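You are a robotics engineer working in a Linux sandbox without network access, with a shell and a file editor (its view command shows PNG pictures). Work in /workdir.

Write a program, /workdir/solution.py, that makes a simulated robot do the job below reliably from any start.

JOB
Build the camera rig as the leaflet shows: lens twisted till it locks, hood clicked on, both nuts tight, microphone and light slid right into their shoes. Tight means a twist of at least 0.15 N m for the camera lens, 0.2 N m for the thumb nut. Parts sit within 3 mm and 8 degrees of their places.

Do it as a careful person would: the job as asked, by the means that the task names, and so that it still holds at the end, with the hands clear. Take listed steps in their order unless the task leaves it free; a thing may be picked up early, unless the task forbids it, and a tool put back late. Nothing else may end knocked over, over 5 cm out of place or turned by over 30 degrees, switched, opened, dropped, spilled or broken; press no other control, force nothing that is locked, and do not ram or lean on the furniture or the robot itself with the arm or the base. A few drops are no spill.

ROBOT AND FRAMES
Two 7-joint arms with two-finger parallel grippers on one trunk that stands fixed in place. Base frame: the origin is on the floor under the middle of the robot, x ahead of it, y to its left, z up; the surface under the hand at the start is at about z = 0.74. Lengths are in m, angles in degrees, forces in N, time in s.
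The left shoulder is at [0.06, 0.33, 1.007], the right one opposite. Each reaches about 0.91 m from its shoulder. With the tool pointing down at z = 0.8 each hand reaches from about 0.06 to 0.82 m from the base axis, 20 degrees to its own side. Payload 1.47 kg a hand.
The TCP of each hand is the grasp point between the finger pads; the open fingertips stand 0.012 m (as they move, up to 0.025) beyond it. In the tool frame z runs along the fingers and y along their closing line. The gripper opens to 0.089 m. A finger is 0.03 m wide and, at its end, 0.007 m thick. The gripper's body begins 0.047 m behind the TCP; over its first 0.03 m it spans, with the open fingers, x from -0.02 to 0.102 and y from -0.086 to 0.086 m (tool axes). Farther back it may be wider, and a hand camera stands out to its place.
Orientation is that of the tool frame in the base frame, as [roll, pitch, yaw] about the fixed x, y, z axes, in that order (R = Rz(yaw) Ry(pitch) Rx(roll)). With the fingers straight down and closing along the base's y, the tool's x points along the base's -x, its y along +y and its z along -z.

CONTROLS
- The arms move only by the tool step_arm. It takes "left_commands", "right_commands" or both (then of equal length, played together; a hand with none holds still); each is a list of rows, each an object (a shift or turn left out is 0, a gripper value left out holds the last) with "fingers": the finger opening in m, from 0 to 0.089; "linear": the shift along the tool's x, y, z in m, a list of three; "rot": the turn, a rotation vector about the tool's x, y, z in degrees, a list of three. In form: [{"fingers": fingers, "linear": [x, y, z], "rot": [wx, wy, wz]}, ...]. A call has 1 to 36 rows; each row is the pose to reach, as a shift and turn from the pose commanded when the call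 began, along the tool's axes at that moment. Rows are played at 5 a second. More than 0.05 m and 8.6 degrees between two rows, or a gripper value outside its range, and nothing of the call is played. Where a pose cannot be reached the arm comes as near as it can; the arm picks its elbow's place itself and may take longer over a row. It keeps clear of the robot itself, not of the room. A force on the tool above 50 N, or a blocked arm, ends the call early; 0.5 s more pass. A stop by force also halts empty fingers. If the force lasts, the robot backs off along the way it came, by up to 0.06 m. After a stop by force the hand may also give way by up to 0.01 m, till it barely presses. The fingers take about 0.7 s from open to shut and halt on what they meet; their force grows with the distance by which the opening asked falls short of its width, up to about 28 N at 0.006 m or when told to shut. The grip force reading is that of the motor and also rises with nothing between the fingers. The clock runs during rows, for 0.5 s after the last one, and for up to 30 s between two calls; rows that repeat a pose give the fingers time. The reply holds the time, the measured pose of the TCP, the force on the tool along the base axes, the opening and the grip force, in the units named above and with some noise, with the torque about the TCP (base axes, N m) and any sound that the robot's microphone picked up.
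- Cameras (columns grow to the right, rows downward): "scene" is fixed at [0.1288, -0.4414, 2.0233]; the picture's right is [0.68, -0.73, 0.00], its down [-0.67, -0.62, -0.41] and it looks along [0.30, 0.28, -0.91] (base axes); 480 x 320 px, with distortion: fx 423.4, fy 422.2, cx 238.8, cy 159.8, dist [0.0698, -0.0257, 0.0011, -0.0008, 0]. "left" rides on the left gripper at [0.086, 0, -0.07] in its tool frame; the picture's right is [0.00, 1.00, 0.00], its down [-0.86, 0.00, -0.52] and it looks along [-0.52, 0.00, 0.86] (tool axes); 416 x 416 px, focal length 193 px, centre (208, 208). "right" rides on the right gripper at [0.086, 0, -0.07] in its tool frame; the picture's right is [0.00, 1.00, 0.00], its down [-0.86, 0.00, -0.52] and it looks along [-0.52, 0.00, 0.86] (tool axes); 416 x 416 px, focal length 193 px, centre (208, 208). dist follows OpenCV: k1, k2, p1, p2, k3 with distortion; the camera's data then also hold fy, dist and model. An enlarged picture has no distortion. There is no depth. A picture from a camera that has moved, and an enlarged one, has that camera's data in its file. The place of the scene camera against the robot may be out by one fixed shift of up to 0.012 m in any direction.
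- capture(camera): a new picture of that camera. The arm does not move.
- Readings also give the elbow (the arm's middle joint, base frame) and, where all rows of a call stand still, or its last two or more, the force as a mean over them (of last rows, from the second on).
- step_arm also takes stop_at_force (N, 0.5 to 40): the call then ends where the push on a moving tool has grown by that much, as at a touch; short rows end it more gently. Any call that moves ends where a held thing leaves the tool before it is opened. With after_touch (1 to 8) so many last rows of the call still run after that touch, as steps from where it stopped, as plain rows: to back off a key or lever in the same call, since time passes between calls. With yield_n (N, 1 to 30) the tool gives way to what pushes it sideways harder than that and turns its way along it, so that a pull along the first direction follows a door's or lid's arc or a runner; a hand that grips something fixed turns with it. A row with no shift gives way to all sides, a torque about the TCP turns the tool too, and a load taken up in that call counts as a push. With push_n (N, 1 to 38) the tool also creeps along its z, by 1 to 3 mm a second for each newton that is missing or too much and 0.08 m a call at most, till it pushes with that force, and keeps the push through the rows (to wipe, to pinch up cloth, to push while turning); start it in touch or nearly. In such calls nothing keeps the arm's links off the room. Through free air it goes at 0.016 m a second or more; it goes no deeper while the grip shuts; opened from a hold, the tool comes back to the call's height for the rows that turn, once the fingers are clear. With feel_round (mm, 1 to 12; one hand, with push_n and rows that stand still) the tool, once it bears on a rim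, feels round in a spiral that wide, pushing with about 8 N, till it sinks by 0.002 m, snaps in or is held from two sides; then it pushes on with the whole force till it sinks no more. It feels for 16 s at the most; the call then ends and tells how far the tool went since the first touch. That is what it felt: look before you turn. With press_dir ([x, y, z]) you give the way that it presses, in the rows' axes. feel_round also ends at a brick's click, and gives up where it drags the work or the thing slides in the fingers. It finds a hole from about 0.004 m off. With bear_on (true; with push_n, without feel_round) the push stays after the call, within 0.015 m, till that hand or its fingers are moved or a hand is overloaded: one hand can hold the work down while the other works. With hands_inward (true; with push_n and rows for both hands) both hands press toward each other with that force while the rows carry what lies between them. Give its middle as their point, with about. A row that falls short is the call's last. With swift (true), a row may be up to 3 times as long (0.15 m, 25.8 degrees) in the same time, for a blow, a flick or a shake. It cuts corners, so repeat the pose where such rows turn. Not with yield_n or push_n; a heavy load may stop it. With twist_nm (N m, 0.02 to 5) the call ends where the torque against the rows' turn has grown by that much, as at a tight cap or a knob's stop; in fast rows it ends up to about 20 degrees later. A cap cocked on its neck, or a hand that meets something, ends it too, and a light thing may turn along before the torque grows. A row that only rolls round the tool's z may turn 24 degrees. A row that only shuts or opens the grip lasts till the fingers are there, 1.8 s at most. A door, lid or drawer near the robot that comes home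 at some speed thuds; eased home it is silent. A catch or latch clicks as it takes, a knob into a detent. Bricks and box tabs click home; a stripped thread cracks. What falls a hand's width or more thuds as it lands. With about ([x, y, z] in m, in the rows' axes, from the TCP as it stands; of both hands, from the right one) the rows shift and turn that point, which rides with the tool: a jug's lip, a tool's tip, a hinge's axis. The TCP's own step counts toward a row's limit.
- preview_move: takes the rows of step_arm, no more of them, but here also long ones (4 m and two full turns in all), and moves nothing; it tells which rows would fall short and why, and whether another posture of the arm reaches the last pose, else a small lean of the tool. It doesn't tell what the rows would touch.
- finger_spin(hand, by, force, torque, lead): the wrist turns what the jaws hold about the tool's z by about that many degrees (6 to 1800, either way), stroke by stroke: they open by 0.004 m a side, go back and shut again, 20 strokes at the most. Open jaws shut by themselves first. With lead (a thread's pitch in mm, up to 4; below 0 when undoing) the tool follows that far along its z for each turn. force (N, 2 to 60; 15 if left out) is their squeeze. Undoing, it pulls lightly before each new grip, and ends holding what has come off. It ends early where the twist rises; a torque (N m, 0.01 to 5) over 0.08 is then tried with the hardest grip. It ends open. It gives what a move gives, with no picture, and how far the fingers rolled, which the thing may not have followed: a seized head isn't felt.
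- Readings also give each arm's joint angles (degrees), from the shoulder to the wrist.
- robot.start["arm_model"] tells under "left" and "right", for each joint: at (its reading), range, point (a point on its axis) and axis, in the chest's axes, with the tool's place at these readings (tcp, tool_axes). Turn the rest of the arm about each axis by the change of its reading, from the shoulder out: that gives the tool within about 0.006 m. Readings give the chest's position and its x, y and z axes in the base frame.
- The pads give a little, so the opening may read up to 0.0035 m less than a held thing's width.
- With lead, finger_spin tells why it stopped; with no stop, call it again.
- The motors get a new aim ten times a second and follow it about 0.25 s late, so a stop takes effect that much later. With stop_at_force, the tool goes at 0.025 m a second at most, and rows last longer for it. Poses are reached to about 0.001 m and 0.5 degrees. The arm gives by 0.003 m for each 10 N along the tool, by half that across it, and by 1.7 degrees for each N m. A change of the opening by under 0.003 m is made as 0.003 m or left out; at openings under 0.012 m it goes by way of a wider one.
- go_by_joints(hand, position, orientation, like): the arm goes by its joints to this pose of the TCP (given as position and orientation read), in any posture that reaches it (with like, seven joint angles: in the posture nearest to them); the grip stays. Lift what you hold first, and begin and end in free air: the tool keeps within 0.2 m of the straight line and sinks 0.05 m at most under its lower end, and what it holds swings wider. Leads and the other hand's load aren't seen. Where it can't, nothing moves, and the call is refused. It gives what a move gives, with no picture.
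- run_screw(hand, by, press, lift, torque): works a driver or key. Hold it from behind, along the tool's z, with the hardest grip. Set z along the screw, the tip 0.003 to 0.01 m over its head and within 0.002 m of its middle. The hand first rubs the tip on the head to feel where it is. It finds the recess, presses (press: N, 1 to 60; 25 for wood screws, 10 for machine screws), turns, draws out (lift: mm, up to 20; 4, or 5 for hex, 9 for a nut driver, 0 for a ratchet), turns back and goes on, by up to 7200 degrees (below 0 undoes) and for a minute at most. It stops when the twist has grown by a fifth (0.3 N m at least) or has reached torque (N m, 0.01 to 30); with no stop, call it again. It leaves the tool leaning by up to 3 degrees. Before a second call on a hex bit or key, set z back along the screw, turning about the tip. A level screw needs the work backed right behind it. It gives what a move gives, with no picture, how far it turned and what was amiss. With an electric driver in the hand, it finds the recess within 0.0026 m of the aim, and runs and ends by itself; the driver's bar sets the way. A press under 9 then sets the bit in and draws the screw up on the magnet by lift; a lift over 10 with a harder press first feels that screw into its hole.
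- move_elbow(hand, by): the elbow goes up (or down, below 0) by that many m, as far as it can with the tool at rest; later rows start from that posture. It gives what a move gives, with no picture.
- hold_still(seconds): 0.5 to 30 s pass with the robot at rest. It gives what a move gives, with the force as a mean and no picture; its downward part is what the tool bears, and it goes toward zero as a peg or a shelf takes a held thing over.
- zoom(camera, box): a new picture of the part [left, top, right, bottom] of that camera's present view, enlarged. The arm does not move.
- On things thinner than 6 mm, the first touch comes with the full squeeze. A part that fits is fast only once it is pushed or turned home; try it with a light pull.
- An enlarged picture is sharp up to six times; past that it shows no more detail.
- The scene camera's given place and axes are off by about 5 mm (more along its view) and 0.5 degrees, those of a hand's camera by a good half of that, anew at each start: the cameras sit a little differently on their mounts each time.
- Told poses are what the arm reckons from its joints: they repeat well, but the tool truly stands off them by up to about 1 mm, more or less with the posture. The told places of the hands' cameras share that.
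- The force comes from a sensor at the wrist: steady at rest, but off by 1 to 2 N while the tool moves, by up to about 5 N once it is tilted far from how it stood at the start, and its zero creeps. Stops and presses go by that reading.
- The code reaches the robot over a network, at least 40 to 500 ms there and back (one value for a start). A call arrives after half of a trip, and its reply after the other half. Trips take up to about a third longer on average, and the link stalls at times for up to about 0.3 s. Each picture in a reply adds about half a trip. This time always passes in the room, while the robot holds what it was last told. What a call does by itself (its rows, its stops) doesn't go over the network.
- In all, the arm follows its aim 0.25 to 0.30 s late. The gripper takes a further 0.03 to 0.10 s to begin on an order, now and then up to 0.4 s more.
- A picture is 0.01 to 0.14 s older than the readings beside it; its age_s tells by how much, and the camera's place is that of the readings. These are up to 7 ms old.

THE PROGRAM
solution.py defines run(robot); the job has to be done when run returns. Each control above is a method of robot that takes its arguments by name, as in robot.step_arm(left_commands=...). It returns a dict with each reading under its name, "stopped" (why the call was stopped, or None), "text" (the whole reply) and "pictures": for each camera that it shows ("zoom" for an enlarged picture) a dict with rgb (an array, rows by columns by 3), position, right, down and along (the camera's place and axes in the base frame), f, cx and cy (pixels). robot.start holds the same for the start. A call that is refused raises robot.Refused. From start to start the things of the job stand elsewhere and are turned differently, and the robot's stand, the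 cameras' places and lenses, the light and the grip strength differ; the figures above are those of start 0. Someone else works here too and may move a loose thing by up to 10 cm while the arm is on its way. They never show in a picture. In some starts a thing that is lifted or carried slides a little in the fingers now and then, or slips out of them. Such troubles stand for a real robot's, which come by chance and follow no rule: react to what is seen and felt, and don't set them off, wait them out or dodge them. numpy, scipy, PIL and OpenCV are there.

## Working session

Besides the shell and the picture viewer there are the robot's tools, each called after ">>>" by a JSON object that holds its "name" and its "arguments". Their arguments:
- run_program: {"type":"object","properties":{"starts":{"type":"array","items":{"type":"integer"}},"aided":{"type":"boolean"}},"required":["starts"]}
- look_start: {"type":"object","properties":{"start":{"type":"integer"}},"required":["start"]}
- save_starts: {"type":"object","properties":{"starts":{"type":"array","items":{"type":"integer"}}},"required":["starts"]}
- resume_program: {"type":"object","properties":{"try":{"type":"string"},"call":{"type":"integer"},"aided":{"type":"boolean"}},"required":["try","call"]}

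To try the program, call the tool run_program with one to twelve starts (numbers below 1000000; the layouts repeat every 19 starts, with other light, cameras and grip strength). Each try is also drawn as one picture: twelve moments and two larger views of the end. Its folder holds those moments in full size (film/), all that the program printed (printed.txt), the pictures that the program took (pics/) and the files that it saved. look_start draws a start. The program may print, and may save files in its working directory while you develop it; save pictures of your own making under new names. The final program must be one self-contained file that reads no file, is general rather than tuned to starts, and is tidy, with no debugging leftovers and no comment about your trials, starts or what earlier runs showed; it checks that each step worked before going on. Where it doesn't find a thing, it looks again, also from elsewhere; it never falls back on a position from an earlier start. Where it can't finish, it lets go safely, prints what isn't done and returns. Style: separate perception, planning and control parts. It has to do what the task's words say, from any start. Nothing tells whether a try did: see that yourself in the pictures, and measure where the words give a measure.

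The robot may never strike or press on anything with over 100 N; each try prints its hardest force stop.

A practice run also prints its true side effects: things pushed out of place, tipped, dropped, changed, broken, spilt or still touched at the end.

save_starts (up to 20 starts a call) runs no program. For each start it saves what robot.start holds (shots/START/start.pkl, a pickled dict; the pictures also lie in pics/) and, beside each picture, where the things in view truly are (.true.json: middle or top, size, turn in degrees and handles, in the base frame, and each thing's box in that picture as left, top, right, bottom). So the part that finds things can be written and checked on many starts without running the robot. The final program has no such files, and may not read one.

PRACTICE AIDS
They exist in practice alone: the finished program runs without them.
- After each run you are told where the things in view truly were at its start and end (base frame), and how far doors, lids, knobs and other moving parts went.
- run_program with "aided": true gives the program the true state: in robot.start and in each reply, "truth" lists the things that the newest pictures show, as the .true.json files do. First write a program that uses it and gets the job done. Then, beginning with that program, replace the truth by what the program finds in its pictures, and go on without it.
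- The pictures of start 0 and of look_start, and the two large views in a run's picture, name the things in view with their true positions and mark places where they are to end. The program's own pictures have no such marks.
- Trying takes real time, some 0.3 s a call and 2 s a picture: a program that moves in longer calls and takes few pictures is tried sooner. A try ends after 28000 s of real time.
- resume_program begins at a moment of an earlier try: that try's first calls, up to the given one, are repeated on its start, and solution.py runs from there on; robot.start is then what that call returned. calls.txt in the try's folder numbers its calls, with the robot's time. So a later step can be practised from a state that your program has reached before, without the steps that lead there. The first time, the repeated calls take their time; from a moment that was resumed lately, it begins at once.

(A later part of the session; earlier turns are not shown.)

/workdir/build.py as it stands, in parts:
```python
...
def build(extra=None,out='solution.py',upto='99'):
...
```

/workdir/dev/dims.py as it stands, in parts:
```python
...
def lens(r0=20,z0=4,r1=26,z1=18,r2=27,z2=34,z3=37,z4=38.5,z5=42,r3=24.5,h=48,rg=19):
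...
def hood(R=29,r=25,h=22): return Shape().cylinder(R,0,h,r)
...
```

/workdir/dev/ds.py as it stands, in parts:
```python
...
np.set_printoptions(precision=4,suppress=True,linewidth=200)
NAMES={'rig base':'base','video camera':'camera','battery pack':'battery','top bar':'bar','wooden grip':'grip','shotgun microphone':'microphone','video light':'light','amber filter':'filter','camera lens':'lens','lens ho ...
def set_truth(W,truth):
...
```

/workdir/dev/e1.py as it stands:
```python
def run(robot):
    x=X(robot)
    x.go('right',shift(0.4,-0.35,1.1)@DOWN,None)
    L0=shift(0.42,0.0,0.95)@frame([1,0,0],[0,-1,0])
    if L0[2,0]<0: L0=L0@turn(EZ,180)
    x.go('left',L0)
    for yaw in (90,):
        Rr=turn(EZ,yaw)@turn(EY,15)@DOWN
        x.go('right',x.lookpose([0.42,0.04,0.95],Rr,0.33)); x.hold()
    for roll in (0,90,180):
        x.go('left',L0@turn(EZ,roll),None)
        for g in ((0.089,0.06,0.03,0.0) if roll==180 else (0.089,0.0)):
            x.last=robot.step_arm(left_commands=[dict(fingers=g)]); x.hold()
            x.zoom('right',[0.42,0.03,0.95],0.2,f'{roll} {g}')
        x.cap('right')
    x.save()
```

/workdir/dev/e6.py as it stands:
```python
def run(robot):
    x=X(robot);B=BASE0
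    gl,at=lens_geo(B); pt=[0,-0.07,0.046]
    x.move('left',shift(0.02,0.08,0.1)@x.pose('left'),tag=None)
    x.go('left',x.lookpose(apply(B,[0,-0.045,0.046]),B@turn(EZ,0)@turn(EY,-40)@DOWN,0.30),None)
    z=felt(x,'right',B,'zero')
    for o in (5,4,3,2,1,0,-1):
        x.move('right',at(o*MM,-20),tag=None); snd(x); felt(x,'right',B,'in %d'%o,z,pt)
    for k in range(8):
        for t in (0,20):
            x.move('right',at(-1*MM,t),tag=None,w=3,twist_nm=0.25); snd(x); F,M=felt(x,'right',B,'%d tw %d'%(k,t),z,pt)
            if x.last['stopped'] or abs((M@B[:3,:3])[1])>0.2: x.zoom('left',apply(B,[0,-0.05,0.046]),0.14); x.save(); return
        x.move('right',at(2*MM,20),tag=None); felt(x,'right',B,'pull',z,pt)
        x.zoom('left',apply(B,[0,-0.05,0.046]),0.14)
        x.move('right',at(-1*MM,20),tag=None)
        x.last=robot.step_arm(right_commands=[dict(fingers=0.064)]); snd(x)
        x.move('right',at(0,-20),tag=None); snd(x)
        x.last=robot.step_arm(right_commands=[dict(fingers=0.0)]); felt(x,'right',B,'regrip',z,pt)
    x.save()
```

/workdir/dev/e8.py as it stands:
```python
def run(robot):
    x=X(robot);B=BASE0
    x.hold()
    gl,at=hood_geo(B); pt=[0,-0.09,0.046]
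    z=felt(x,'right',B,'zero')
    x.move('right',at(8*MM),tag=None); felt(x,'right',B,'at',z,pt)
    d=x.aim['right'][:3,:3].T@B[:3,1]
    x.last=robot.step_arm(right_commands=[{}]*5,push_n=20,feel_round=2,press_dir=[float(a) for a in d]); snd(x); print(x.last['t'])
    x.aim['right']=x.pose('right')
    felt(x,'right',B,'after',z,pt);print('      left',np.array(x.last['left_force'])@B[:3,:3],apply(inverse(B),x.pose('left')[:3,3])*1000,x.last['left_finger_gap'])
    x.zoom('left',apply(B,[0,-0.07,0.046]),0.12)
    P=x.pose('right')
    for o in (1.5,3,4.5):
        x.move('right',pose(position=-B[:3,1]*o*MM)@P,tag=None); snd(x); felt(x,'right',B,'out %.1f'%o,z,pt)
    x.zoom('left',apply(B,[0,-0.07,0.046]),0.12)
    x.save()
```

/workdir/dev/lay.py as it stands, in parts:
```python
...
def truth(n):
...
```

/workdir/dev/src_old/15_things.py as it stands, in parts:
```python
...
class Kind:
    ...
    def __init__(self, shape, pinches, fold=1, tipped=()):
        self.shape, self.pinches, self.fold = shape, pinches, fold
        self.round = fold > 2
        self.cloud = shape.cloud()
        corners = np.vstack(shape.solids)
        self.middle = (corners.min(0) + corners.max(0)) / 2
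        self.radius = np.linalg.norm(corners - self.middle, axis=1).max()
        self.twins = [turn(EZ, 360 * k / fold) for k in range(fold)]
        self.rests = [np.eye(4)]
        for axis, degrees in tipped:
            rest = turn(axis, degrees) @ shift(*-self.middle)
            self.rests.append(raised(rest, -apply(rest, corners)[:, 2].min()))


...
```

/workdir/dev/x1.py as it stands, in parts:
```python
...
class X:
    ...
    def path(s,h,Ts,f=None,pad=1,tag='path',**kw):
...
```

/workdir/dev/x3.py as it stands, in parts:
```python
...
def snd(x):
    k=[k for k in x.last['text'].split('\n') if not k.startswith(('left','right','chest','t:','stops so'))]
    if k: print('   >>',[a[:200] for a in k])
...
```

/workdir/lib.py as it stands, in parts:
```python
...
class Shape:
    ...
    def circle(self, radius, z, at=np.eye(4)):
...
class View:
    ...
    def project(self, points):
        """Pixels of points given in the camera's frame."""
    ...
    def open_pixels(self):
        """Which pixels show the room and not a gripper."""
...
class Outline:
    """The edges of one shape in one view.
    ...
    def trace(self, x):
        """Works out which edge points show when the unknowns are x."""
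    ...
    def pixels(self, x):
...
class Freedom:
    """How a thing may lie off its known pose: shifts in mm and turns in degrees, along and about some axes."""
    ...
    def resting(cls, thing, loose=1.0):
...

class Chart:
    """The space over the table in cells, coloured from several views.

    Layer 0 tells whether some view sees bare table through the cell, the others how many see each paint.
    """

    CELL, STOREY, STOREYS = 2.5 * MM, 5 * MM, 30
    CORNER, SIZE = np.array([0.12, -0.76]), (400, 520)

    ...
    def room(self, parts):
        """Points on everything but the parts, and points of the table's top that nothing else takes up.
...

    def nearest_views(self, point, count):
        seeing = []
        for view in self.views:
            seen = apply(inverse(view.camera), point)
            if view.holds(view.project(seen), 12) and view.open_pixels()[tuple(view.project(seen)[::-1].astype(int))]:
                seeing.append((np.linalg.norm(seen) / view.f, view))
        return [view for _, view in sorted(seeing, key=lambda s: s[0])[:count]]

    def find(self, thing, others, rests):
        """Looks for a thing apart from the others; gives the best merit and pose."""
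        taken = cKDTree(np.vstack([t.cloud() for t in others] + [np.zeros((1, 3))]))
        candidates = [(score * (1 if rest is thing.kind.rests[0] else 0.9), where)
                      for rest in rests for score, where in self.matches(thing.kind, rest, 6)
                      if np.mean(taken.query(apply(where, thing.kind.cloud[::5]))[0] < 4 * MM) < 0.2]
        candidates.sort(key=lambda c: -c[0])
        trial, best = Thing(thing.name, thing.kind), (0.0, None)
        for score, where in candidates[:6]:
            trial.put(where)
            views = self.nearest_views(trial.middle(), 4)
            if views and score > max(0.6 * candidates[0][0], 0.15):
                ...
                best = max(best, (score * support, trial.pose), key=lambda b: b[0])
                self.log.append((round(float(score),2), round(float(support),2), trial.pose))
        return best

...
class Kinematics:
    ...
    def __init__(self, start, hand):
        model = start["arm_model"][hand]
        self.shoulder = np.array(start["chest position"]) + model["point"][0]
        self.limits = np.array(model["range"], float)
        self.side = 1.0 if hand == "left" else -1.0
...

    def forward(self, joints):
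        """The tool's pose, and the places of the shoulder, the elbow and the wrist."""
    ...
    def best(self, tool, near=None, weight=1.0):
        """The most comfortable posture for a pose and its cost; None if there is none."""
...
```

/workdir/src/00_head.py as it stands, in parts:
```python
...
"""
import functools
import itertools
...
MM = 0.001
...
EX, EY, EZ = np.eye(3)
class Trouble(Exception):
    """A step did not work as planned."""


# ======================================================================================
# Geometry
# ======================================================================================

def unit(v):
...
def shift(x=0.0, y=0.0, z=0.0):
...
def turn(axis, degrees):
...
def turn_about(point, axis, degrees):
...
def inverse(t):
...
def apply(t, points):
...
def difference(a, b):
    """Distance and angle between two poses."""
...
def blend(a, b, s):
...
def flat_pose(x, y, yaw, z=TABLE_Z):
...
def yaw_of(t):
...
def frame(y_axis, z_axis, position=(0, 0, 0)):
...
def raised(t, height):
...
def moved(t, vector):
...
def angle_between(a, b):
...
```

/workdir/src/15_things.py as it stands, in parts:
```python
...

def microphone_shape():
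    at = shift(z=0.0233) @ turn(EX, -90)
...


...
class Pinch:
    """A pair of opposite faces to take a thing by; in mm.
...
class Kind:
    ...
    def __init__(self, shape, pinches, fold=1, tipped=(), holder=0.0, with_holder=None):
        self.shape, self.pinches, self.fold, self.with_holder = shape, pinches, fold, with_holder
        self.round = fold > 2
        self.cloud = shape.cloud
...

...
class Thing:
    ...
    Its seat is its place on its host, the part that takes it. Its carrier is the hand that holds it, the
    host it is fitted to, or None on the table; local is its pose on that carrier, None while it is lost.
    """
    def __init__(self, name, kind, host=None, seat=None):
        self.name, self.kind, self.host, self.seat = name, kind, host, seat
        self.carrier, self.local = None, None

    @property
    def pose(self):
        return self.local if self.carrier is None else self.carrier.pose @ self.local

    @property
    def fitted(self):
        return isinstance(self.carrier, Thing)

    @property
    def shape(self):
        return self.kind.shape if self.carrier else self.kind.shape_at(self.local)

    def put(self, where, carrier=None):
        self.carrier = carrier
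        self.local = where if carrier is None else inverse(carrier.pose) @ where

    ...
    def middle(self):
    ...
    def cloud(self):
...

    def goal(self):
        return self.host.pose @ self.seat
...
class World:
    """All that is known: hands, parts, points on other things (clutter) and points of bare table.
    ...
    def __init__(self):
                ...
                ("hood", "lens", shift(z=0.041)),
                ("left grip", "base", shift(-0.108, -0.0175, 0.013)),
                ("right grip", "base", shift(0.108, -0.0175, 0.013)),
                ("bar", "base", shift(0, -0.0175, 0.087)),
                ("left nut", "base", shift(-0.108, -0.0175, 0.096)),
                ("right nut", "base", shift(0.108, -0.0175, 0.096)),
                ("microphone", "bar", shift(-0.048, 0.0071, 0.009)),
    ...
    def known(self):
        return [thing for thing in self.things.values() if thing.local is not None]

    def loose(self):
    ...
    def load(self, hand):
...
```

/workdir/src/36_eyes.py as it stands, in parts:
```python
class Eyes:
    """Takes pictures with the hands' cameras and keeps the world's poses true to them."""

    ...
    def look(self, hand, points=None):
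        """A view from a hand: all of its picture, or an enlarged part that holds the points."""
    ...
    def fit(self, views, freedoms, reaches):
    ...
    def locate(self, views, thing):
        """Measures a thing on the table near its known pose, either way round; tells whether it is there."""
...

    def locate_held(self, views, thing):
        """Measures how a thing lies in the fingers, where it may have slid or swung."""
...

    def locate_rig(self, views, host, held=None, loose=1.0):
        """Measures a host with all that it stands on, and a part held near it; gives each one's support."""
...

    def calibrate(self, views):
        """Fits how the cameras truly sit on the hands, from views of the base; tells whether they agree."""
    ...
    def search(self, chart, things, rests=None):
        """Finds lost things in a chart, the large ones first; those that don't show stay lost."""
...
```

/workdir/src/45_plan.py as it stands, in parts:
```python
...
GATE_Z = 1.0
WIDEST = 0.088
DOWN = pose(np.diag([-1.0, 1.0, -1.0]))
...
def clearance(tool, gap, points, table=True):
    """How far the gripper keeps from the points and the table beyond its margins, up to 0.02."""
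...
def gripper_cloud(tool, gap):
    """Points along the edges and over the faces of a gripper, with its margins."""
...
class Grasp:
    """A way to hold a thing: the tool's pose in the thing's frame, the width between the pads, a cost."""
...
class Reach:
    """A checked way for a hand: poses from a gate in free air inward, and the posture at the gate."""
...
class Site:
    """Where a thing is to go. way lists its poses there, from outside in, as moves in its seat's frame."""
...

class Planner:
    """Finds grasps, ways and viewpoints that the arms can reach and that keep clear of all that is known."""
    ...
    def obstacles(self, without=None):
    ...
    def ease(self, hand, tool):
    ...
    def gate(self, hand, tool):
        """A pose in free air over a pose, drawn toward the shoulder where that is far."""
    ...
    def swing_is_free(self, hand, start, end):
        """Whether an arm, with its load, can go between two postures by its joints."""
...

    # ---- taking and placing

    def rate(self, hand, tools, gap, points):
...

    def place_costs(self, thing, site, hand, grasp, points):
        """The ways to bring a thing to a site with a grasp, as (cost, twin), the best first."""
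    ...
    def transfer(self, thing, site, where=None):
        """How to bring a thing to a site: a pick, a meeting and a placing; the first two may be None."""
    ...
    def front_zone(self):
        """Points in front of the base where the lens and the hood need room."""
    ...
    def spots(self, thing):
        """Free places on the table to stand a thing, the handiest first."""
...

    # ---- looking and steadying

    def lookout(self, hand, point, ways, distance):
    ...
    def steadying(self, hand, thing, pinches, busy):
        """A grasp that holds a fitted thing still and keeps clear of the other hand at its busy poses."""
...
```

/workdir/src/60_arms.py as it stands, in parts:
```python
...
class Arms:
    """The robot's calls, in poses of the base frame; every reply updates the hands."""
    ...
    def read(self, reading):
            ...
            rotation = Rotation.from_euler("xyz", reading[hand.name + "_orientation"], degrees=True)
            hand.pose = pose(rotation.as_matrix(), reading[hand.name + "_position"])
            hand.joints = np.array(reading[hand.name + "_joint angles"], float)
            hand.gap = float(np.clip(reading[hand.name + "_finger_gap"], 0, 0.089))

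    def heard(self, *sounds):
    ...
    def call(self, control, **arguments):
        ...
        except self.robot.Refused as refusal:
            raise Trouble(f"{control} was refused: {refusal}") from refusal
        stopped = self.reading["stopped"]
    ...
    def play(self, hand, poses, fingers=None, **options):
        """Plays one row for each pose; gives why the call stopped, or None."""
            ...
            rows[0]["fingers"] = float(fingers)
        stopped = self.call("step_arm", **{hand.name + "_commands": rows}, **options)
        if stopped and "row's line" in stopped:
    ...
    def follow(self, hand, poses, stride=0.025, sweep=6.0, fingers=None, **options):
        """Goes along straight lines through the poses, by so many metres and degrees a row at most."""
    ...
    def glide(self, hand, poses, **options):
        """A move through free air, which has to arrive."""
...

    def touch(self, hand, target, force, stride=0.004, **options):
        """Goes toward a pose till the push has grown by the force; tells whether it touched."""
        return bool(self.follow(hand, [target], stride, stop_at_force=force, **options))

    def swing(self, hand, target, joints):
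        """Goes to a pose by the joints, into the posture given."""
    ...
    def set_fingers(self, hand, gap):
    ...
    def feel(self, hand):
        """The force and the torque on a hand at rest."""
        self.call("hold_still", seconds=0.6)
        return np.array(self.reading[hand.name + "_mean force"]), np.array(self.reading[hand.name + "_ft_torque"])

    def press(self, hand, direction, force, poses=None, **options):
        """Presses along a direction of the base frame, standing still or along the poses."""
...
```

```bash
cd /workdir && cat > src/70_handle.py <<'E'


# ======================================================================================
# Control: looking for things, taking them and carrying them
# ======================================================================================

class Handler:
    """Moves the hands about and brings things from where they lie to where they are wanted."""

    def __init__(self, robot):
        self.world = World()
        self.arms = Arms(robot, self.world.hands)
        self.eyes = Eyes(robot, self.world)
        self.planner = Planner(self.world, robot.start)

    # ---- moving about

    def rise(self, hand):
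        """Lifts a hand from where it is into free air."""
        if hand.pose[2, 3] < GATE_Z - 0.01:
            clear = raised(hand.aim, np.clip(0.86 - hand.aim[2, 3], 0.01, 0.09))
            self.arms.glide(hand, [clear, self.planner.gate(hand, clear)], stride=0.02)
            self.check_load(hand)

    def back_off(self, hand, distance=0.06):
        self.arms.glide(hand, [hand.aim @ shift(z=-distance)], stride=0.012)

    def travel(self, reach):
        """Takes a hand to the gate of a reach, by way of its home or a middle posture where need be."""
        hand = reach.hand
        self.rise(hand)
        if np.abs(hand.joints - reach.joints).max() < 8 and difference(hand.aim, reach.poses[0])[0] < MM:
            return
        for route in self.planner.routes(reach):
            try:
                for tool, joints in route:
                    self.arms.swing(hand, tool, joints)
            except Refusal:
                continue
            return self.check_load(hand)
        raise Trouble(f"there is no free way for the {hand.name} arm")

    def park(self, hand):
        self.travel(self.planner.homes[hand])

    def enter(self, reach, count, alone=True):
        """Takes a hand to the gate of a reach and on through so many of its poses."""
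        hand = reach.hand
        if alone:
            self.park(hand.other)
        self.travel(reach)
        self.arms.glide(hand, reach.poses[:count + 1], stride=0.02, fingers=None if self.world.load(hand) else reach.gap)

    def check_load(self, hand):
        thing = self.world.load(hand)
        if thing and hand.gap < 0.5 * thing.width:
            thing.lose()
            raise Trouble(f"the {thing.name} slipped out of the fingers")

    # ---- looking for things

    def scan(self, near=None):
        """Views of the table from above by the free hands: all of it, or the part near a point."""
        views = []
        for hand in self.world.hands:
            for reach in self.planner.stations(hand, near) if not self.world.load(hand) else ():
                self.park(hand.other)
                self.travel(reach)
                views.append(self.eyes.look(hand))
        return views

    def calibrate(self):
        base, views = self.world.base, []
        for hand in self.world.hands[::-1]:
            self.park(hand.other)
            for reach in self.planner.calibration_tour(hand):
                self.travel(reach)
                views.append(self.eyes.look(hand, base.cloud()))
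        return self.eyes.calibrate(views)

    def survey(self):
        """Finds all the parts and the room round them, and measures the hands' cameras on the base."""
        world = self.world
        for hand in world.hands:
            self.arms.set_fingers(hand, WIDEST)
        for _ in range(3):
            views = self.scan()
            self.eyes.search(Chart(views), [world.base], 1)
            if world.base.known and self.calibrate():
                break
            world.base.lose()
        else:
            raise Trouble("the base was not found")
        chart = Chart(views)
        self.eyes.search(chart, world.lost(), 1)
        world.clutter, world.bare = chart.room(world.known())

    def find(self, thing):
        """Looks for a lost thing near its last place, then all over the table."""
        for near in (thing.last_seen, None):
            views = self.scan(near)
            for other in self.world.loose():
                if self.eyes.missed(views, other):
                    other.lose()
            self.eyes.search(Chart(views), self.world.lost())
            if thing.known:
                return
        raise Trouble(f"the {thing.name} was not found")

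    # ---- taking and passing

    def grip(self, thing, hand, grasp):
        """Shuts the fingers on a thing and checks that it is between them."""
        self.arms.set_fingers(hand, 0)
        if abs(hand.gap - grasp.width) > min(0.005, 0.6 * grasp.width):
            self.arms.set_fingers(hand, grasp.opening(0.016))
            self.back_off(hand)
            raise Trouble(f"the fingers did not close on the {thing.name} as expected")

    def close_in(self, hand, tool):
        """The last stretch to a grasp; it ends at a touch."""
        self.arms.touch(hand, tool, 6, 0.005)
        if difference(hand.pose, tool)[0] > 0.004:
            self.back_off(hand, 0.05)
            raise Trouble("a finger touched something on its way in")

    def pick(self, thing, reach):
        hand, planned = reach.hand, thing.pose
        self.enter(reach, 1)
        for back in (0.04, 0):
            if not self.eyes.locate([self.eyes.look(hand, thing.surroundings())], thing):
                thing.lose()
                raise Trouble(f"the {thing.name} is not where it was")
            tool = thing.pose @ inverse(planned) @ reach.poses[-1]
            if not self.planner.still_fits(reach, tool):
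                raise Trouble(f"the {thing.name} lies otherwise than planned")
            if back:
                self.arms.glide(hand, [tool @ shift(z=-0.085), tool @ shift(z=-back)], stride=0.01)
        self.close_in(hand, tool)
        self.grip(thing, hand, reach.grasp)
        thing.take(hand, tool @ inverse(reach.grasp.tool))
        self.arms.glide(hand, [raised(hand.aim, 0.03)], stride=0.008)
        self.rise(hand)

    def inspect_held(self, thing):
        """Measures how a thing lies in its hand."""
        hand = thing.carrier
        if not self.eyes.locate_held([self.eyes.look(hand, thing.surroundings())], thing):
            raise Trouble(f"the {thing.name} does not show in the fingers")

    def hand_over(self, thing, give, take):
        giver, taker = give.hand, take.hand
        self.park(taker)
        self.arms.set_fingers(taker, take.gap)
        self.travel(give)
        self.inspect_held(thing)
        self.travel(take)
        views = [self.eyes.look(hand, thing.surroundings()) for hand in (taker, giver)]
        seen = self.eyes.locate_held(views, thing)
        tool = thing.pose @ take.grasp.tool
        if not seen or clearance(tool, take.gap, gripper_cloud(giver.pose, giver.gap), False) < -0.002:
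            raise Trouble(f"the {thing.name} does not lie right for the other hand")
        self.arms.glide(taker, [tool @ shift(z=-0.1), tool @ shift(z=-0.045)], stride=0.012)
        self.close_in(taker, tool)
        self.grip(thing, taker, take.grasp)
        self.arms.set_fingers(giver, give.gap)
        thing.take(taker, tool @ inverse(take.grasp.tool))
        self.back_off(giver, 0.12)

    def bring(self, thing, site, plan=None):
        """Gets a thing into a hand that can take it to a site; gives that hand's reach."""
        for _ in range(4):
            plan = plan or self.planner.transfer(thing, site)
            if not plan:
                self.set_aside(thing, site)
                continue
            (pick, meeting, place), plan = plan, None
            if pick:
                self.pick(thing, pick)
            if meeting:
                self.hand_over(thing, *meeting)
            self.inspect_held(thing)
            if np.all(np.less(difference(inverse(thing.local), place.grasp.tool), (0.008, 12))):
                return place
        raise Trouble(f"there is no way to bring the {thing.name} to its place")

    # ---- setting down

    def let_go(self, thing, host=None):
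        hand, opening = thing.carrier, min(thing.width + self.planner.RELEASE_ROOM, WIDEST)
        self.arms.set_fingers(hand, opening)
        thing.put(thing.goal() if host else thing.pose, host)
        self.back_off(hand)

    def set_down(self, thing, site, plan=None):
        """Stands a thing on the table, lowering it till the table bears it."""
        place = self.bring(thing, site, plan)
        hand = place.hand
        tools = site.tools(Grasp(inverse(thing.local), thing.width), place.twin)
        self.enter(place, 0)
        self.arms.glide(hand, tools[:1], stride=0.015)
        weight = max(-self.arms.feel(hand)[0][2], 0)
        for _ in range(3):
            self.arms.touch(hand, raised(tools[-1], -0.006), weight + 3)
            self.check_load(hand)
            if hand.pose[2, 3] < tools[-1][2, 3] + 0.004:
                break
        self.let_go(thing)
        thing.put(site.seat @ place.twin)
        if not self.eyes.locate([self.eyes.look(hand, thing.surroundings())], thing):
            thing.lose()
            raise Trouble(f"the {thing.name} did not stay where it was set down")

    def set_aside(self, thing, onward=None):
        """Moves a thing to a free spot, from which it can go on to a site if one is given."""
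        found = self.planner.stopover(thing, onward)
        if not found:
            raise Trouble(f"there is no place to set the {thing.name} down")
        self.set_down(thing, *found)
E
cat > src/80_job.py <<'E'


# ======================================================================================
# The job
# ======================================================================================

def ways_in():
    """For each kind of part, its poses on the way to its seat, in the seat's frame."""
    def along(axis, *distances):
        return [shift(*axis * d * MM) for d in distances]

    shoe = [shift(0, -0.0235, 0.03), shift(0, -0.0235, 0.004), shift(0, -0.0235, 0), np.eye(4)]
    return {"battery": along(EZ, 45, 13, 0), "camera": along(EY, 45, 13, 0),
            "lens": along(EZ, 28, 9) + [turn(EZ, 20), turn(EZ, -20)], "hood": along(EZ, 28, 10, 0),
            "grip": along(EZ, 125, 99, 0), "bar": along(EZ, 50, 25, 0), "nut": along(EZ, 40, 15, 0),
            "microphone": shoe, "light": shoe, "filter": along(EZ, 70, 46, 0)}


class Builder(Handler):
    """The steps of the leaflet."""

    TRIES = 6

    def attempt(self, step, thing):
        """Does a step, and tries it again after trouble."""
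        for _ in range(self.TRIES):
            try:
                for needed in (self.world.base, thing):
                    if not needed.known:
                        self.find(needed)
                return step(thing)
            except Trouble as trouble:
                print(f"{thing.name}: {trouble}")
                self.recover()
        raise Trouble(f"the {thing.name} could not be dealt with")

    def recover(self):
        for hand in self.world.hands:
            with contextlib.suppress(Trouble):
                self.check_load(hand)
            with contextlib.suppress(Trouble):
                if not self.world.load(hand) and hand.gap < 0.002:
                    self.arms.set_fingers(hand, 0.03)
                self.rise(hand)

    def face_base(self, base):
        """Turns the base round if its lens side faces away."""
        if base.pose[0, 1] < 0 or base.carrier:
            if not base.carrier:
                self.turned = base.pose @ turn(EZ, 180)
            self.set_down(base, table_site(self.turned))

    def clear_front(self, _):
        zone = cKDTree(self.planner.front_zone()[:, :2])
        for thing in self.world.loose():
            if thing is not self.world.base and thing.known and zone.query(thing.cloud()[:, :2])[0].min() < 0.006:
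                self.attempt(self.set_aside, thing)

    # ---- lining up

    def sight(self, thing, helper=None):
        """Measures a held part and its host in the same pictures."""
        hand, base = thing.carrier, self.world.base
        area = np.vstack([thing.cloud(), apply(thing.goal(), thing.kind.cloud), thing.host.cloud()])
        views = [self.eyes.look(h, area) for h in (hand, helper) if h]
        self.check_load(hand)
        if not self.eyes.locate_held(views, thing):
            raise Trouble(f"the {thing.name} does not show in the fingers")
        support = self.eyes.locate_rig(views, thing.host, thing)
        if max(support[thing.host], support[base]) < self.eyes.SEEN:
            base.lose()
            raise Trouble("the base is not where it was")

    def line_up(self, thing):
        """Brings a part just before its seat; gives the hand and its poses for moves in the seat's frame."""
        way = ways_in()[thing.name.split()[-1]]
        place = self.bring(thing, Site(thing.goal(), way, upright=thing.name.endswith("nut")))
        hand = place.hand

        def tool(move):
            return thing.goal() @ move @ place.twin @ inverse(thing.local)

        self.enter(place, 0)
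        self.arms.glide(hand, [tool(way[0])], stride=0.015)
        self.sight(thing)
        self.arms.glide(hand, [tool(way[0])], stride=0.01)
        self.arms.touch(hand, tool(way[1]), 5)
        self.sight(thing)
        self.arms.settle(hand, tool(way[1]))
        return hand, tool

    def short_of(self, hand, target, direction):
        return (target[:3, 3] - hand.pose[:3, 3]) @ direction

    def slide_home(self, thing, hand, target, force=6):
        """Moves a part straight into a loose seat; where it bears on the rim, feels for the way in."""
        direction, start = unit(target[:3, 3] - hand.aim[:3, 3]), hand.aim
        for _ in range(3):
            left = self.short_of(hand, target, direction)
            self.arms.touch(hand, moved(hand.aim, (left + 0.003) * direction), force)
            self.check_load(hand)
            if self.short_of(hand, target, direction) < 0.0018:
                return
            self.arms.press(hand, direction, 8, feel_round=3)
        self.arms.follow(hand, [start], 0.004)
        raise Trouble(f"the {thing.name} did not go into its place")

    def confirm(self, thing, hand):
        """Checks in a picture that a part sits in its place."""
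        area = np.vstack([thing.surroundings(), thing.host.cloud()])
        support = self.eyes.locate_rig([self.eyes.look(hand, area)], thing, loose=4)
        distance, angle = difference(thing.pose @ shift(*thing.kind.middle), thing.goal() @ shift(*thing.kind.middle))
        print("confirm", thing.name, round(support[thing], 2), (inverse(thing.seat) @ thing.local)[:3, 3] * 1000, round(angle, 1))

    # ---- the kinds of joint

    def drop_in(self, thing):
        hand, tool = self.line_up(thing)
        self.slide_home(thing, hand, tool(np.eye(4)))
        self.let_go(thing, thing.host)
        self.confirm(thing, hand)

    def twist_on(self, lens):
        hand, tool = self.line_up(lens)
        self.arms.glide(hand, [tool(shift(z=0.009) @ turn(EZ, 20))], sweep=4)
        self.slide_home(lens, hand, tool(turn(EZ, 20)), 3)
        seat = hand.pose @ lens.local
        for _ in range(7):
            start = hand.aim
            stroke = [turn_about(seat[:3, 3], seat[:3, 2], -a) @ start for a in np.arange(3, 41, 3)]
            if self.arms.play(hand, stroke + stroke[-1:], twist_nm=0.25):
                break
            self.arms.set_fingers(hand, lens.width + 0.01)
            self.arms.glide(hand, stroke[::-3] + [start])
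            self.arms.set_fingers(hand, 0)
        else:
            raise Trouble("the lens did not lock")
        print("lens torque", self.arms.feel(hand))
        self.let_go(lens, lens.host)
        self.confirm(lens, hand)

    def steady(self, hand, thing, pinches, busy):
        reach = self.planner.steadying(hand, thing, pinches, busy)
        if not reach:
            raise Trouble(f"the {thing.name} can't be held still")
        self.enter(reach, 1, alone=False)
        self.close_in(hand, reach.poses[-1])
        self.grip(thing, hand, reach.grasp)
        return reach

    def click_on(self, hood):
        hand, tool = self.line_up(hood)
        camera = self.world.things["camera"]
        reach = self.steady(hand.other, camera, CAMERA_HOLDS, [tool(np.eye(4))])
        self.sight(hood, hand.other)
        self.arms.settle(hand, tool(shift(z=0.008)))
        self.arms.press(hand, -hood.goal()[:3, 2], 20, feel_round=2)
        print("hood", self.arms.heard("snap", "click"), self.arms.reading["stopped"])
        self.let_go(hood, hood.host)
        self.arms.set_fingers(hand.other, reach.gap)
        self.back_off(hand.other)
        self.rise(hand.other)
        self.confirm(hood, hand)

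    def screw_on(self, nut):
        raise Trouble("not yet")

    slide_in = screw_on

    def steps(self):
        things = self.world.things
        return [(step, things[name]) for step, name in [
            (self.face_base, "base"), (self.drop_in, "battery"), (self.drop_in, "camera"), (self.clear_front, "base"),
            (self.twist_on, "lens"), (self.click_on, "hood"), (self.drop_in, "left grip"), (self.drop_in, "right grip"),
            (self.drop_in, "bar"), (self.screw_on, "left nut"), (self.screw_on, "right nut"),
            (self.slide_in, "microphone"), (self.slide_in, "light"), (self.drop_in, "filter")]]


CAMERA_HOLDS = tuple(Pinch((x, 19, 22), EZ, 44, (14, 8)) for x in (-45, 45))


def run(robot):
    builder = Builder(robot)
    builder.survey()
    for step, thing in builder.steps():
        builder.attempt(step, thing)
E
python3 - <<'E'
p='/workdir/src/45_plan.py'; s=open(p).read()
s=s.replace('''class Planner:''','''def table_site(where):
    up = inverse(where)[:3, 2]
    return Site(where, [shift(*up * height) for height in (0.04, 0.015, 0)])


class Planner:''')
s=s.replace('''    # ---- taking and placing
''','''    def routes(self, reach):
        """Free ways by the joints to a reach's gate, the shortest first, each as a list of (pose, posture)."""
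        hand, kin = reach.hand, self.kin[reach.hand]
        home, end = self.homes[hand], (reach.poses[0], reach.joints)
        halfway = kin.forward((hand.joints + reach.joints) / 2)[0]
        stops = [None, moved(halfway, (0.45 - halfway[0, 3], 0, 1.1 - halfway[2, 3])), home.poses[0],
                 moved(home.poses[0], (0.1, -0.2 * hand.side, 0.05))]
        for stop in stops:
            route = [end] if stop is None else [(stop, kin.best(stop, (hand.joints + reach.joints) / 2, 3)[0]), end]
            postures = [hand.joints] + [joints for _, joints in route]
            if postures[1] is not None and all(self.swing_is_free(hand, a, b) for a, b in zip(postures, postures[1:])):
                yield route

    # ---- taking and placing
''')
s=s.replace('''    def place_costs(self''','''    def still_fits(self, reach, tool):
        """Whether a planned pick can be shifted to the pose that a closer look calls for."""
        distance, angle = difference(reach.poses[-1], tool)
        return (distance < 0.02 and angle < 20 and self.ease(reach.hand, tool) < np.inf
                and min(clearance(tool @ shift(z=-back), reach.gap, self.obstacles()) for back in (0, 0.02)) > -0.002)

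    def place_costs(self''')
s=s.replace('''    # ---- looking and steadying
''','''    def stopover(self, thing, onward=None):
        """A site on the table for a thing and the plan to get it there; from there it can go onward."""
        holds = self.holds(thing)
        rests = [rest for rest in thing.kind.rests if abs(rest[2, 3] - thing.kind.holder) > 1e-6 or not thing.kind.holder]
        yaws = [0] if thing.kind.round else [-90, 90, 0, 180]
        for way, spot in itertools.product((self.direct, self.relayed), self.spots(thing)):
            for rest, yaw in itertools.product(rests[:2], yaws):
                site = table_site(flat_pose(*spot, yaw) @ shift(*-apply(rest, thing.kind.middle)[:2]) @ rest)
                plan = way(thing, holds, site)
                if plan and (not onward or self.transfer(thing, onward, site.seat)):
                    return site, plan
        return None

    # ---- looking and steadying

    def stations(self, hand, near=None):
        """Viewpoints over a hand's half of the table, or round a point."""
        if near is None:
            rows = ((0.42, 22), (0.57, 22), (0.72, 26))
            places = [(x, y, tilt) for k, y in enumerate((0.17, -0.02) if hand.side > 0 else (-0.40, -0.21))
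                      for x, tilt in rows[::1 - 2 * k]]
        else:
            places = [(min(near[0] + dx, 0.74), near[1] + dy, 26) for dx, dy in
                      ((-0.13, 0.11), (0.05, 0.11), (-0.04, 0), (0.05, -0.11), (-0.13, -0.11))
                      if self.world.load(hand.other) or (near[1] + dy > -0.05) == (hand.side > 0)]
        for x, y, tilt in places:
            tool = turn(EY, -tilt) @ turn(EZ, 180) @ DOWN
            tool = moved(tool, (max(x, 0.36), y, 1.1) - apply(tool, hand.mount[:3, 3]))
            joints = self.kin[hand].best(tool, hand.joints, 0.3)[0]
            if joints is not None:
                yield Reach(hand, [tool], joints, WIDEST)

    def calibration_tour(self, hand):
        """Viewpoints over the base with the hand turned and tilted in different ways."""
        point = apply(self.world.base.pose, (0, 0, 0.02))
        outward = unit((point - self.kin[hand].shoulder) * (1, 1, 0))
        heading = np.degrees(np.arctan2(outward[1], outward[0]))
        for yaw, tilt in ((180, 42), (100, 25), (20, 15), (-20, 0), (-100, 25)):
            for more in (0, 10, 20):
                tool = turn(np.cross(outward, EZ), tilt + more) @ turn(EZ, heading + yaw * hand.side) @ DOWN
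                camera = tool @ hand.mount
                distance = (GATE_Z - 0.005 + camera[2, 3] - point[2]) / -camera[2, 2]
                tool = moved(tool, point - apply(camera @ turn(EX, 10), (0, 0, distance)))
                tool = raised(tool, GATE_Z - tool[2, 3])
                joints = self.kin[hand].best(tool, hand.joints, 0.3)[0]
                if joints is not None and tool[0, 3] < point[0] + 0.1:
                    yield Reach(hand, [tool], joints, WIDEST)
                    break
''')
open(p,'w').write(s)
p='/workdir/src/15_things.py'; s=open(p).read()
s=s.replace("self.shape, self.pinches, self.fold, self.with_holder = shape, pinches, fold, with_holder","self.shape, self.pinches, self.fold = shape, pinches, fold\n        self.holder, self.with_holder = holder, with_holder")
s=s.replace('''local is its pose on that carrier, None while it is lost.''','''local is its pose on that carrier.''')
s=s.replace('''        self.carrier, self.local = None, None
''','''        self.carrier, self.local, self.width = None, np.eye(4), None
        self.found, self.last_seen = False, None
''')
s=s.replace('''    def put(self, where, carrier=None):
        self.carrier = carrier
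''','''    @property
    def known(self):
        return self.carrier.known if self.fitted else self.found

    def lose(self):
        self.last_seen = self.middle()
        self.local, self.carrier, self.found = self.pose, None, False

    def take(self, hand, where):
        self.put(where, hand)
        self.width = hand.gap

    def put(self, where, carrier=None):
        self.carrier, self.found = carrier, True
''')
s=s.replace('''    def goal(self):''','''    def surroundings(self):
        return self.middle() + 1.15 * (self.cloud() - self.middle()) + 0.012 * unit(self.cloud() - self.middle())

    def goal(self):''')
s=s.replace("if thing.local is not None]","if thing.known]\n\n    def lost(self):\n        return [thing for thing in self.things.values() if not thing.known and not thing.fitted]")
open(p,'w').write(s)
p='/workdir/src/00_head.py'; s=open(p).read()
s=s.replace("import functools","import contextlib\nimport functools").replace('''    """A step did not work as planned."""
''','''    """A step did not work as planned."""


class Refusal(Trouble):
    """The robot refused a call; nothing moved."""
''')
open(p,'w').write(s)
p='/workdir/src/60_arms.py'; s=open(p).read()
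s=s.replace('raise Trouble(f"{control} was refused','raise Refusal(f"{control} was refused')
s=s.replace('''    def touch(self''','''    def settle(self, hand, target):
        """Goes to a pose close by as exactly as the arm can."""
        aim = target
        for _ in range(4):
            self.play(hand, [aim] * 2)
            distance, angle = difference(hand.pose, target)
            if distance < 0.35 * MM and angle < 0.25:
                return
            aim = aim @ blend(np.eye(4), inverse(hand.pose) @ target, 0.7)

    def touch(self''')
open(p,'w').write(s)
p='/workdir/src/36_eyes.py'; s=open(p).read()
s=s.replace('''    def calibrate(self''','''    def missed(self, views, thing):
        """Whether wide views that should show a thing on the table don't."""
        near, here = nearest_views(views, thing.middle(), 3), thing.pose
        if len(near) < 2:
            return False
        support = self.fit(near, [Freedom.resting(thing, 0.3)], (2.5, 2))[thing]
        thing.put(here)
        return support < 0.4

    def calibrate(self''')
open(p,'w').write(s)
p='/workdir/src/34_find.py'; s=open(p).read()
i=s.index('    def nearest_views'); j=s.index('    def find(self')
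s=s[:i]+s[j:]
s=s.replace("self.nearest_views(trial.middle(), 4)","nearest_views(self.views, trial.middle(), 4)").replace("                self.log.append((round(float(score),2), round(float(support),2), trial.pose))\n","")
s=s.replace('''class Chart:''','''def nearest_views(views, point, count):
    """The views that show a point largest."""
    seeing = []
    for view in views:
        seen = apply(inverse(view.camera), point)
        if view.holds(view.project(seen), 12) and view.open_pixels()[tuple(view.project(seen)[::-1].astype(int))]:
            seeing.append((np.linalg.norm(seen) / view.f, view))
    return [view for _, view in sorted(seeing, key=lambda s: s[0])[:count]]


class Chart:''')
open(p,'w').write(s)
E
cat > dev/hook.py <<'E'

# ---- development hook
import time, pickle, traceback, sys, os
np.set_printoptions(precision=2,suppress=True,linewidth=200)
NAMES={'rig base':'base','video camera':'camera','battery pack':'battery','top bar':'bar','wooden grip':'grip','shotgun microphone':'microphone','video light':'light','amber filter':'filter','camera lens':'lens','lens hood':'hood','thumb nut':'nut'}
LOG=open('log.txt','w',buffering=1)
def log(*a): print(*a,file=LOG)
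_print=print
def print(*a,**k):
    _print(*a,**k)
    if 'file' not in k: _print('##',*a,file=LOG)
class Spy:
    def __init__(s,r,n=0):
        s.r=r; s.n=n; s.start=r.start; s.Refused=r.Refused; s.truth={}; s.t=0; s.W=None; s.cpu=time.process_time()
    def __getattr__(s,name):
        def f(**kw):
            cpu=time.process_time()-s.cpu
            try: L=getattr(s.r,name)(**kw)
            except s.Refused as e:
                log('   REFUSED',name,e); raise
            finally: s.cpu=time.process_time()
            s.n+=1; s.last=L
            who=[f.name for f in traceback.extract_stack()[:-1] if f.name not in('call','play','follow','f','run','attempt','<module>','<listcomp>','<lambda>','wrapped')][-3:]
            h=kw.get('hand') or kw.get('camera') or ('left' if 'left_commands' in kw else 'right' if 'right_commands' in kw else None)
            opt={k:v for k,v in kw.items() if k in('stop_at_force','push_n','feel_round','twist_nm','yield_n','by','torque','lead')}
            txt=''
            if 't' in L: s.t=L['t']
            for k in ([h] if h else ['left','right']):
                if k+'_position' in L:
                    txt+=' %s %s F%s g%.1f'%(k[0],np.array(L[k+'_position'])*1000,np.array(L.get(k+'_mean force',L[k+'_force'])),L[k+'_finger_gap']*1000)
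            extra=[k[:260] for k in L['text'].split('\n') if not k.startswith(('left','right','chest','t:','stops so','picture','truth','stopped')) and name not in('zoom','capture')]
            st=(L.get('stopped') or '').replace('the force on the tool ','').split('; the commanded')[0][:200]
            log('%d t%.0f%s %s %s'%(s.n,s.t,' cpu%.1f'%cpu if cpu>1 else '','>'.join(who),name if name!='step_arm' else ''),opt or '',txt,st,extra or '')
            for t in L.get('truth') or []:
                k=NAMES.get(t['name'])
                if k and name in('zoom','capture'): s.truth.setdefault(s.n,[]).append((k,t))
            return L
        return f
def truth_err(t):
    c=[(np.linalg.norm(np.array(u['centre'])-t.middle()),u) for k,u in SPY.truth.get(SPY.n,[]) if k==t.name.split()[-1]]
    if not c: return ''
    u=min(c,key=lambda c:c[0])[1]
    return 'err%s'%((t.middle()-u['centre'])*1000).round(1)
SHOT=[0]
def overlay(views,things,tag):
    ims=[]
    for v in views[:3]:
        im=cv2.resize((255*(v.rgb/255.)**0.75).astype(np.uint8),None,fx=1.5,fy=1.5,interpolation=cv2.INTER_CUBIC)
        for k,t in enumerate(things):
            at=inverse(v.camera)@t.pose
            o=Outline(v,t.shape,lambda x:at,None,[(sh,inverse(v.camera)@w) for sh,w in v.grippers+[(u.shape,u.pose) for u in SPY.W.known() if u is not t]]); o.trace(0)
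            for p in o.pixels(0): cv2.circle(im,tuple(int(a) for a in ((p+0.5)*1.5-0.5)*16),12,[(0,255,0),(255,0,255),(0,255,255),(255,255,0)][k%4],-1,cv2.LINE_AA,4)
        ims.append(im)
    os.makedirs('ov',exist_ok=True)
    cv2.imwrite('ov/%03d_%s.jpg'%(SPY.n,tag),np.hstack(ims)[...,::-1])
def watch(name):
    old=getattr(Eyes,name)
    def wrapped(self,views,thing,*a,**k):
        before=thing.pose; r=old(self,views,thing,*a,**k)
        things=list(r) if isinstance(r,dict) else [thing]
        d=difference(before,thing.pose)
        log('      ',name,'moved %.1f mm %.1f deg'%(d[0]*1000,d[1]),*['%s %s %s'%(t.name,'%.2f'%r[t] if isinstance(r,dict) else '%.2f'%self._last,truth_err(t)) for t in things])
        overlay(views,things,name+'_'+thing.name.replace(' ','_')); return r
    setattr(Eyes,name,wrapped)
for n in ('locate','locate_held','locate_rig'): watch(n)
_bf=Eyes.best_fit
def bf(self,*a,**k):
    self._last=_bf(self,*a,**k); return self._last
Eyes.best_fit=bf
_find=Chart.find
def cf(self,thing,*a):
    r=_find(self,thing,*a); log('       find',thing.name,'%.2f'%r[0],None if r[1] is None else (r[1][:3,3]*1000,round(yaw_of(r[1])),round(r[1][2,2],1))); return r
Chart.find=cf
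_tr=Planner.transfer
def tr(self,thing,*a):
    r=_tr(self,thing,*a)
    log('       plan',thing.name,r and [(x.hand.name,'tilt %.0f'%angle_between(x.poses[-1][:3,2],-EZ),'tcp',x.grasp.tool[:3,3]*1000,'gap %.0f'%(x.gap*1000)) for x in (r[0],r[2]) if x],r and bool(r[1])); return r
Planner.transfer=tr
def dump(b,k):
    W=b.world
    st=dict(k=k,n=SPY.n,clutter=W.clutter,bare=W.bare,hands=[(h.aim,h.mount,h.flaw) for h in W.hands],things={n:(getattr(t.carrier,'name',None),t.local,t.found,t.width) for n,t in W.things.items()},start={a:SPY.start[a] for a in('arm_model','chest position','pictures')})
    pickle.dump(st,open('state%02d.pkl'%k,'wb')); log('STATE',k,'call',SPY.n)
def restore(b,st):
    W=b.world; W.clutter,W.bare=st['clutter'],st['bare']
    for h,v in zip(W.hands,st['hands']): h.aim,h.mount,h.flaw=v
    for n,(c,l,f,w) in st['things'].items():
        t=W.things[n]; t.carrier=W.things.get(c) or {h.name:h for h in W.hands}.get(c); t.local,t.found,t.width=l,f,w
def run(robot):
    global SPY
    st=pickle.loads(RESUME) if RESUME else None
    SPY=Spy(robot,st['n'] if st else 0)
    if st: SPY.start={**robot.start,**st['start']}
    b=Builder(SPY); SPY.W=b.world; b.TRIES=TRIES
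    t0=time.time()
    try:
        if st: restore(b,st)
        else: b.survey(); print('lost',[t.name for t in b.world.lost()])
        for k,(step,thing) in enumerate(b.steps()):
            if st and k<st['k']: continue
            dump(b,k)
            if k>=UPTO: break
            b.attempt(step,thing)
        else: dump(b,k+1)
        if 'extra' in globals(): extra(b)
    except Trouble as e: print('GAVE UP',e)
    print('real %.0f cpu %.0f'%(time.time()-t0,time.process_time()))
E
cat > dev/mk.py <<'E'
import sys,glob,pickle
sys.path.insert(0,'/workdir')
from build import build
a=dict(x.split('=') for x in sys.argv[1:])
res=None
if 'from' in a:
    r,k=a['from'].split(':'); d=glob.glob(f'/workdir/runs/{r}*')[0]; st=pickle.load(open(f'{d}/state{int(k):02d}.pkl','rb'))
    for p in st['start']['pictures'].values(): p['rgb']=[0]*len(p['rgb'])
    st['bare']=st['bare'].astype('float32'); st['clutter']=st['clutter'].astype('float32')
    res=pickle.dumps(st); print('resume',d.split('/')[-1],'call',st['n'])
open('/tmp/cfg.py','w').write(f"import base64,zlib\nRESUME={'zlib.decompress(base64.b64decode(%r))'%__import__('base64').b64encode(__import__('zlib').compress(res)) if res else None}\nUPTO={a.get('upto',99)}\nTRIES={a.get('tries',6)}\n")
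build(['/tmp/cfg.py','/workdir/dev/hook.py']+(['/workdir/dev/'+a['x']] if 'x' in a else [])); build(out='lib.py')
E
python3 dev/mk.py upto=9 tries=2 && python3 -c "import lib" && python3 -m pyflakes lib.py 2>&1 | head
```

```text
python3.13: No module named pyflakes
```

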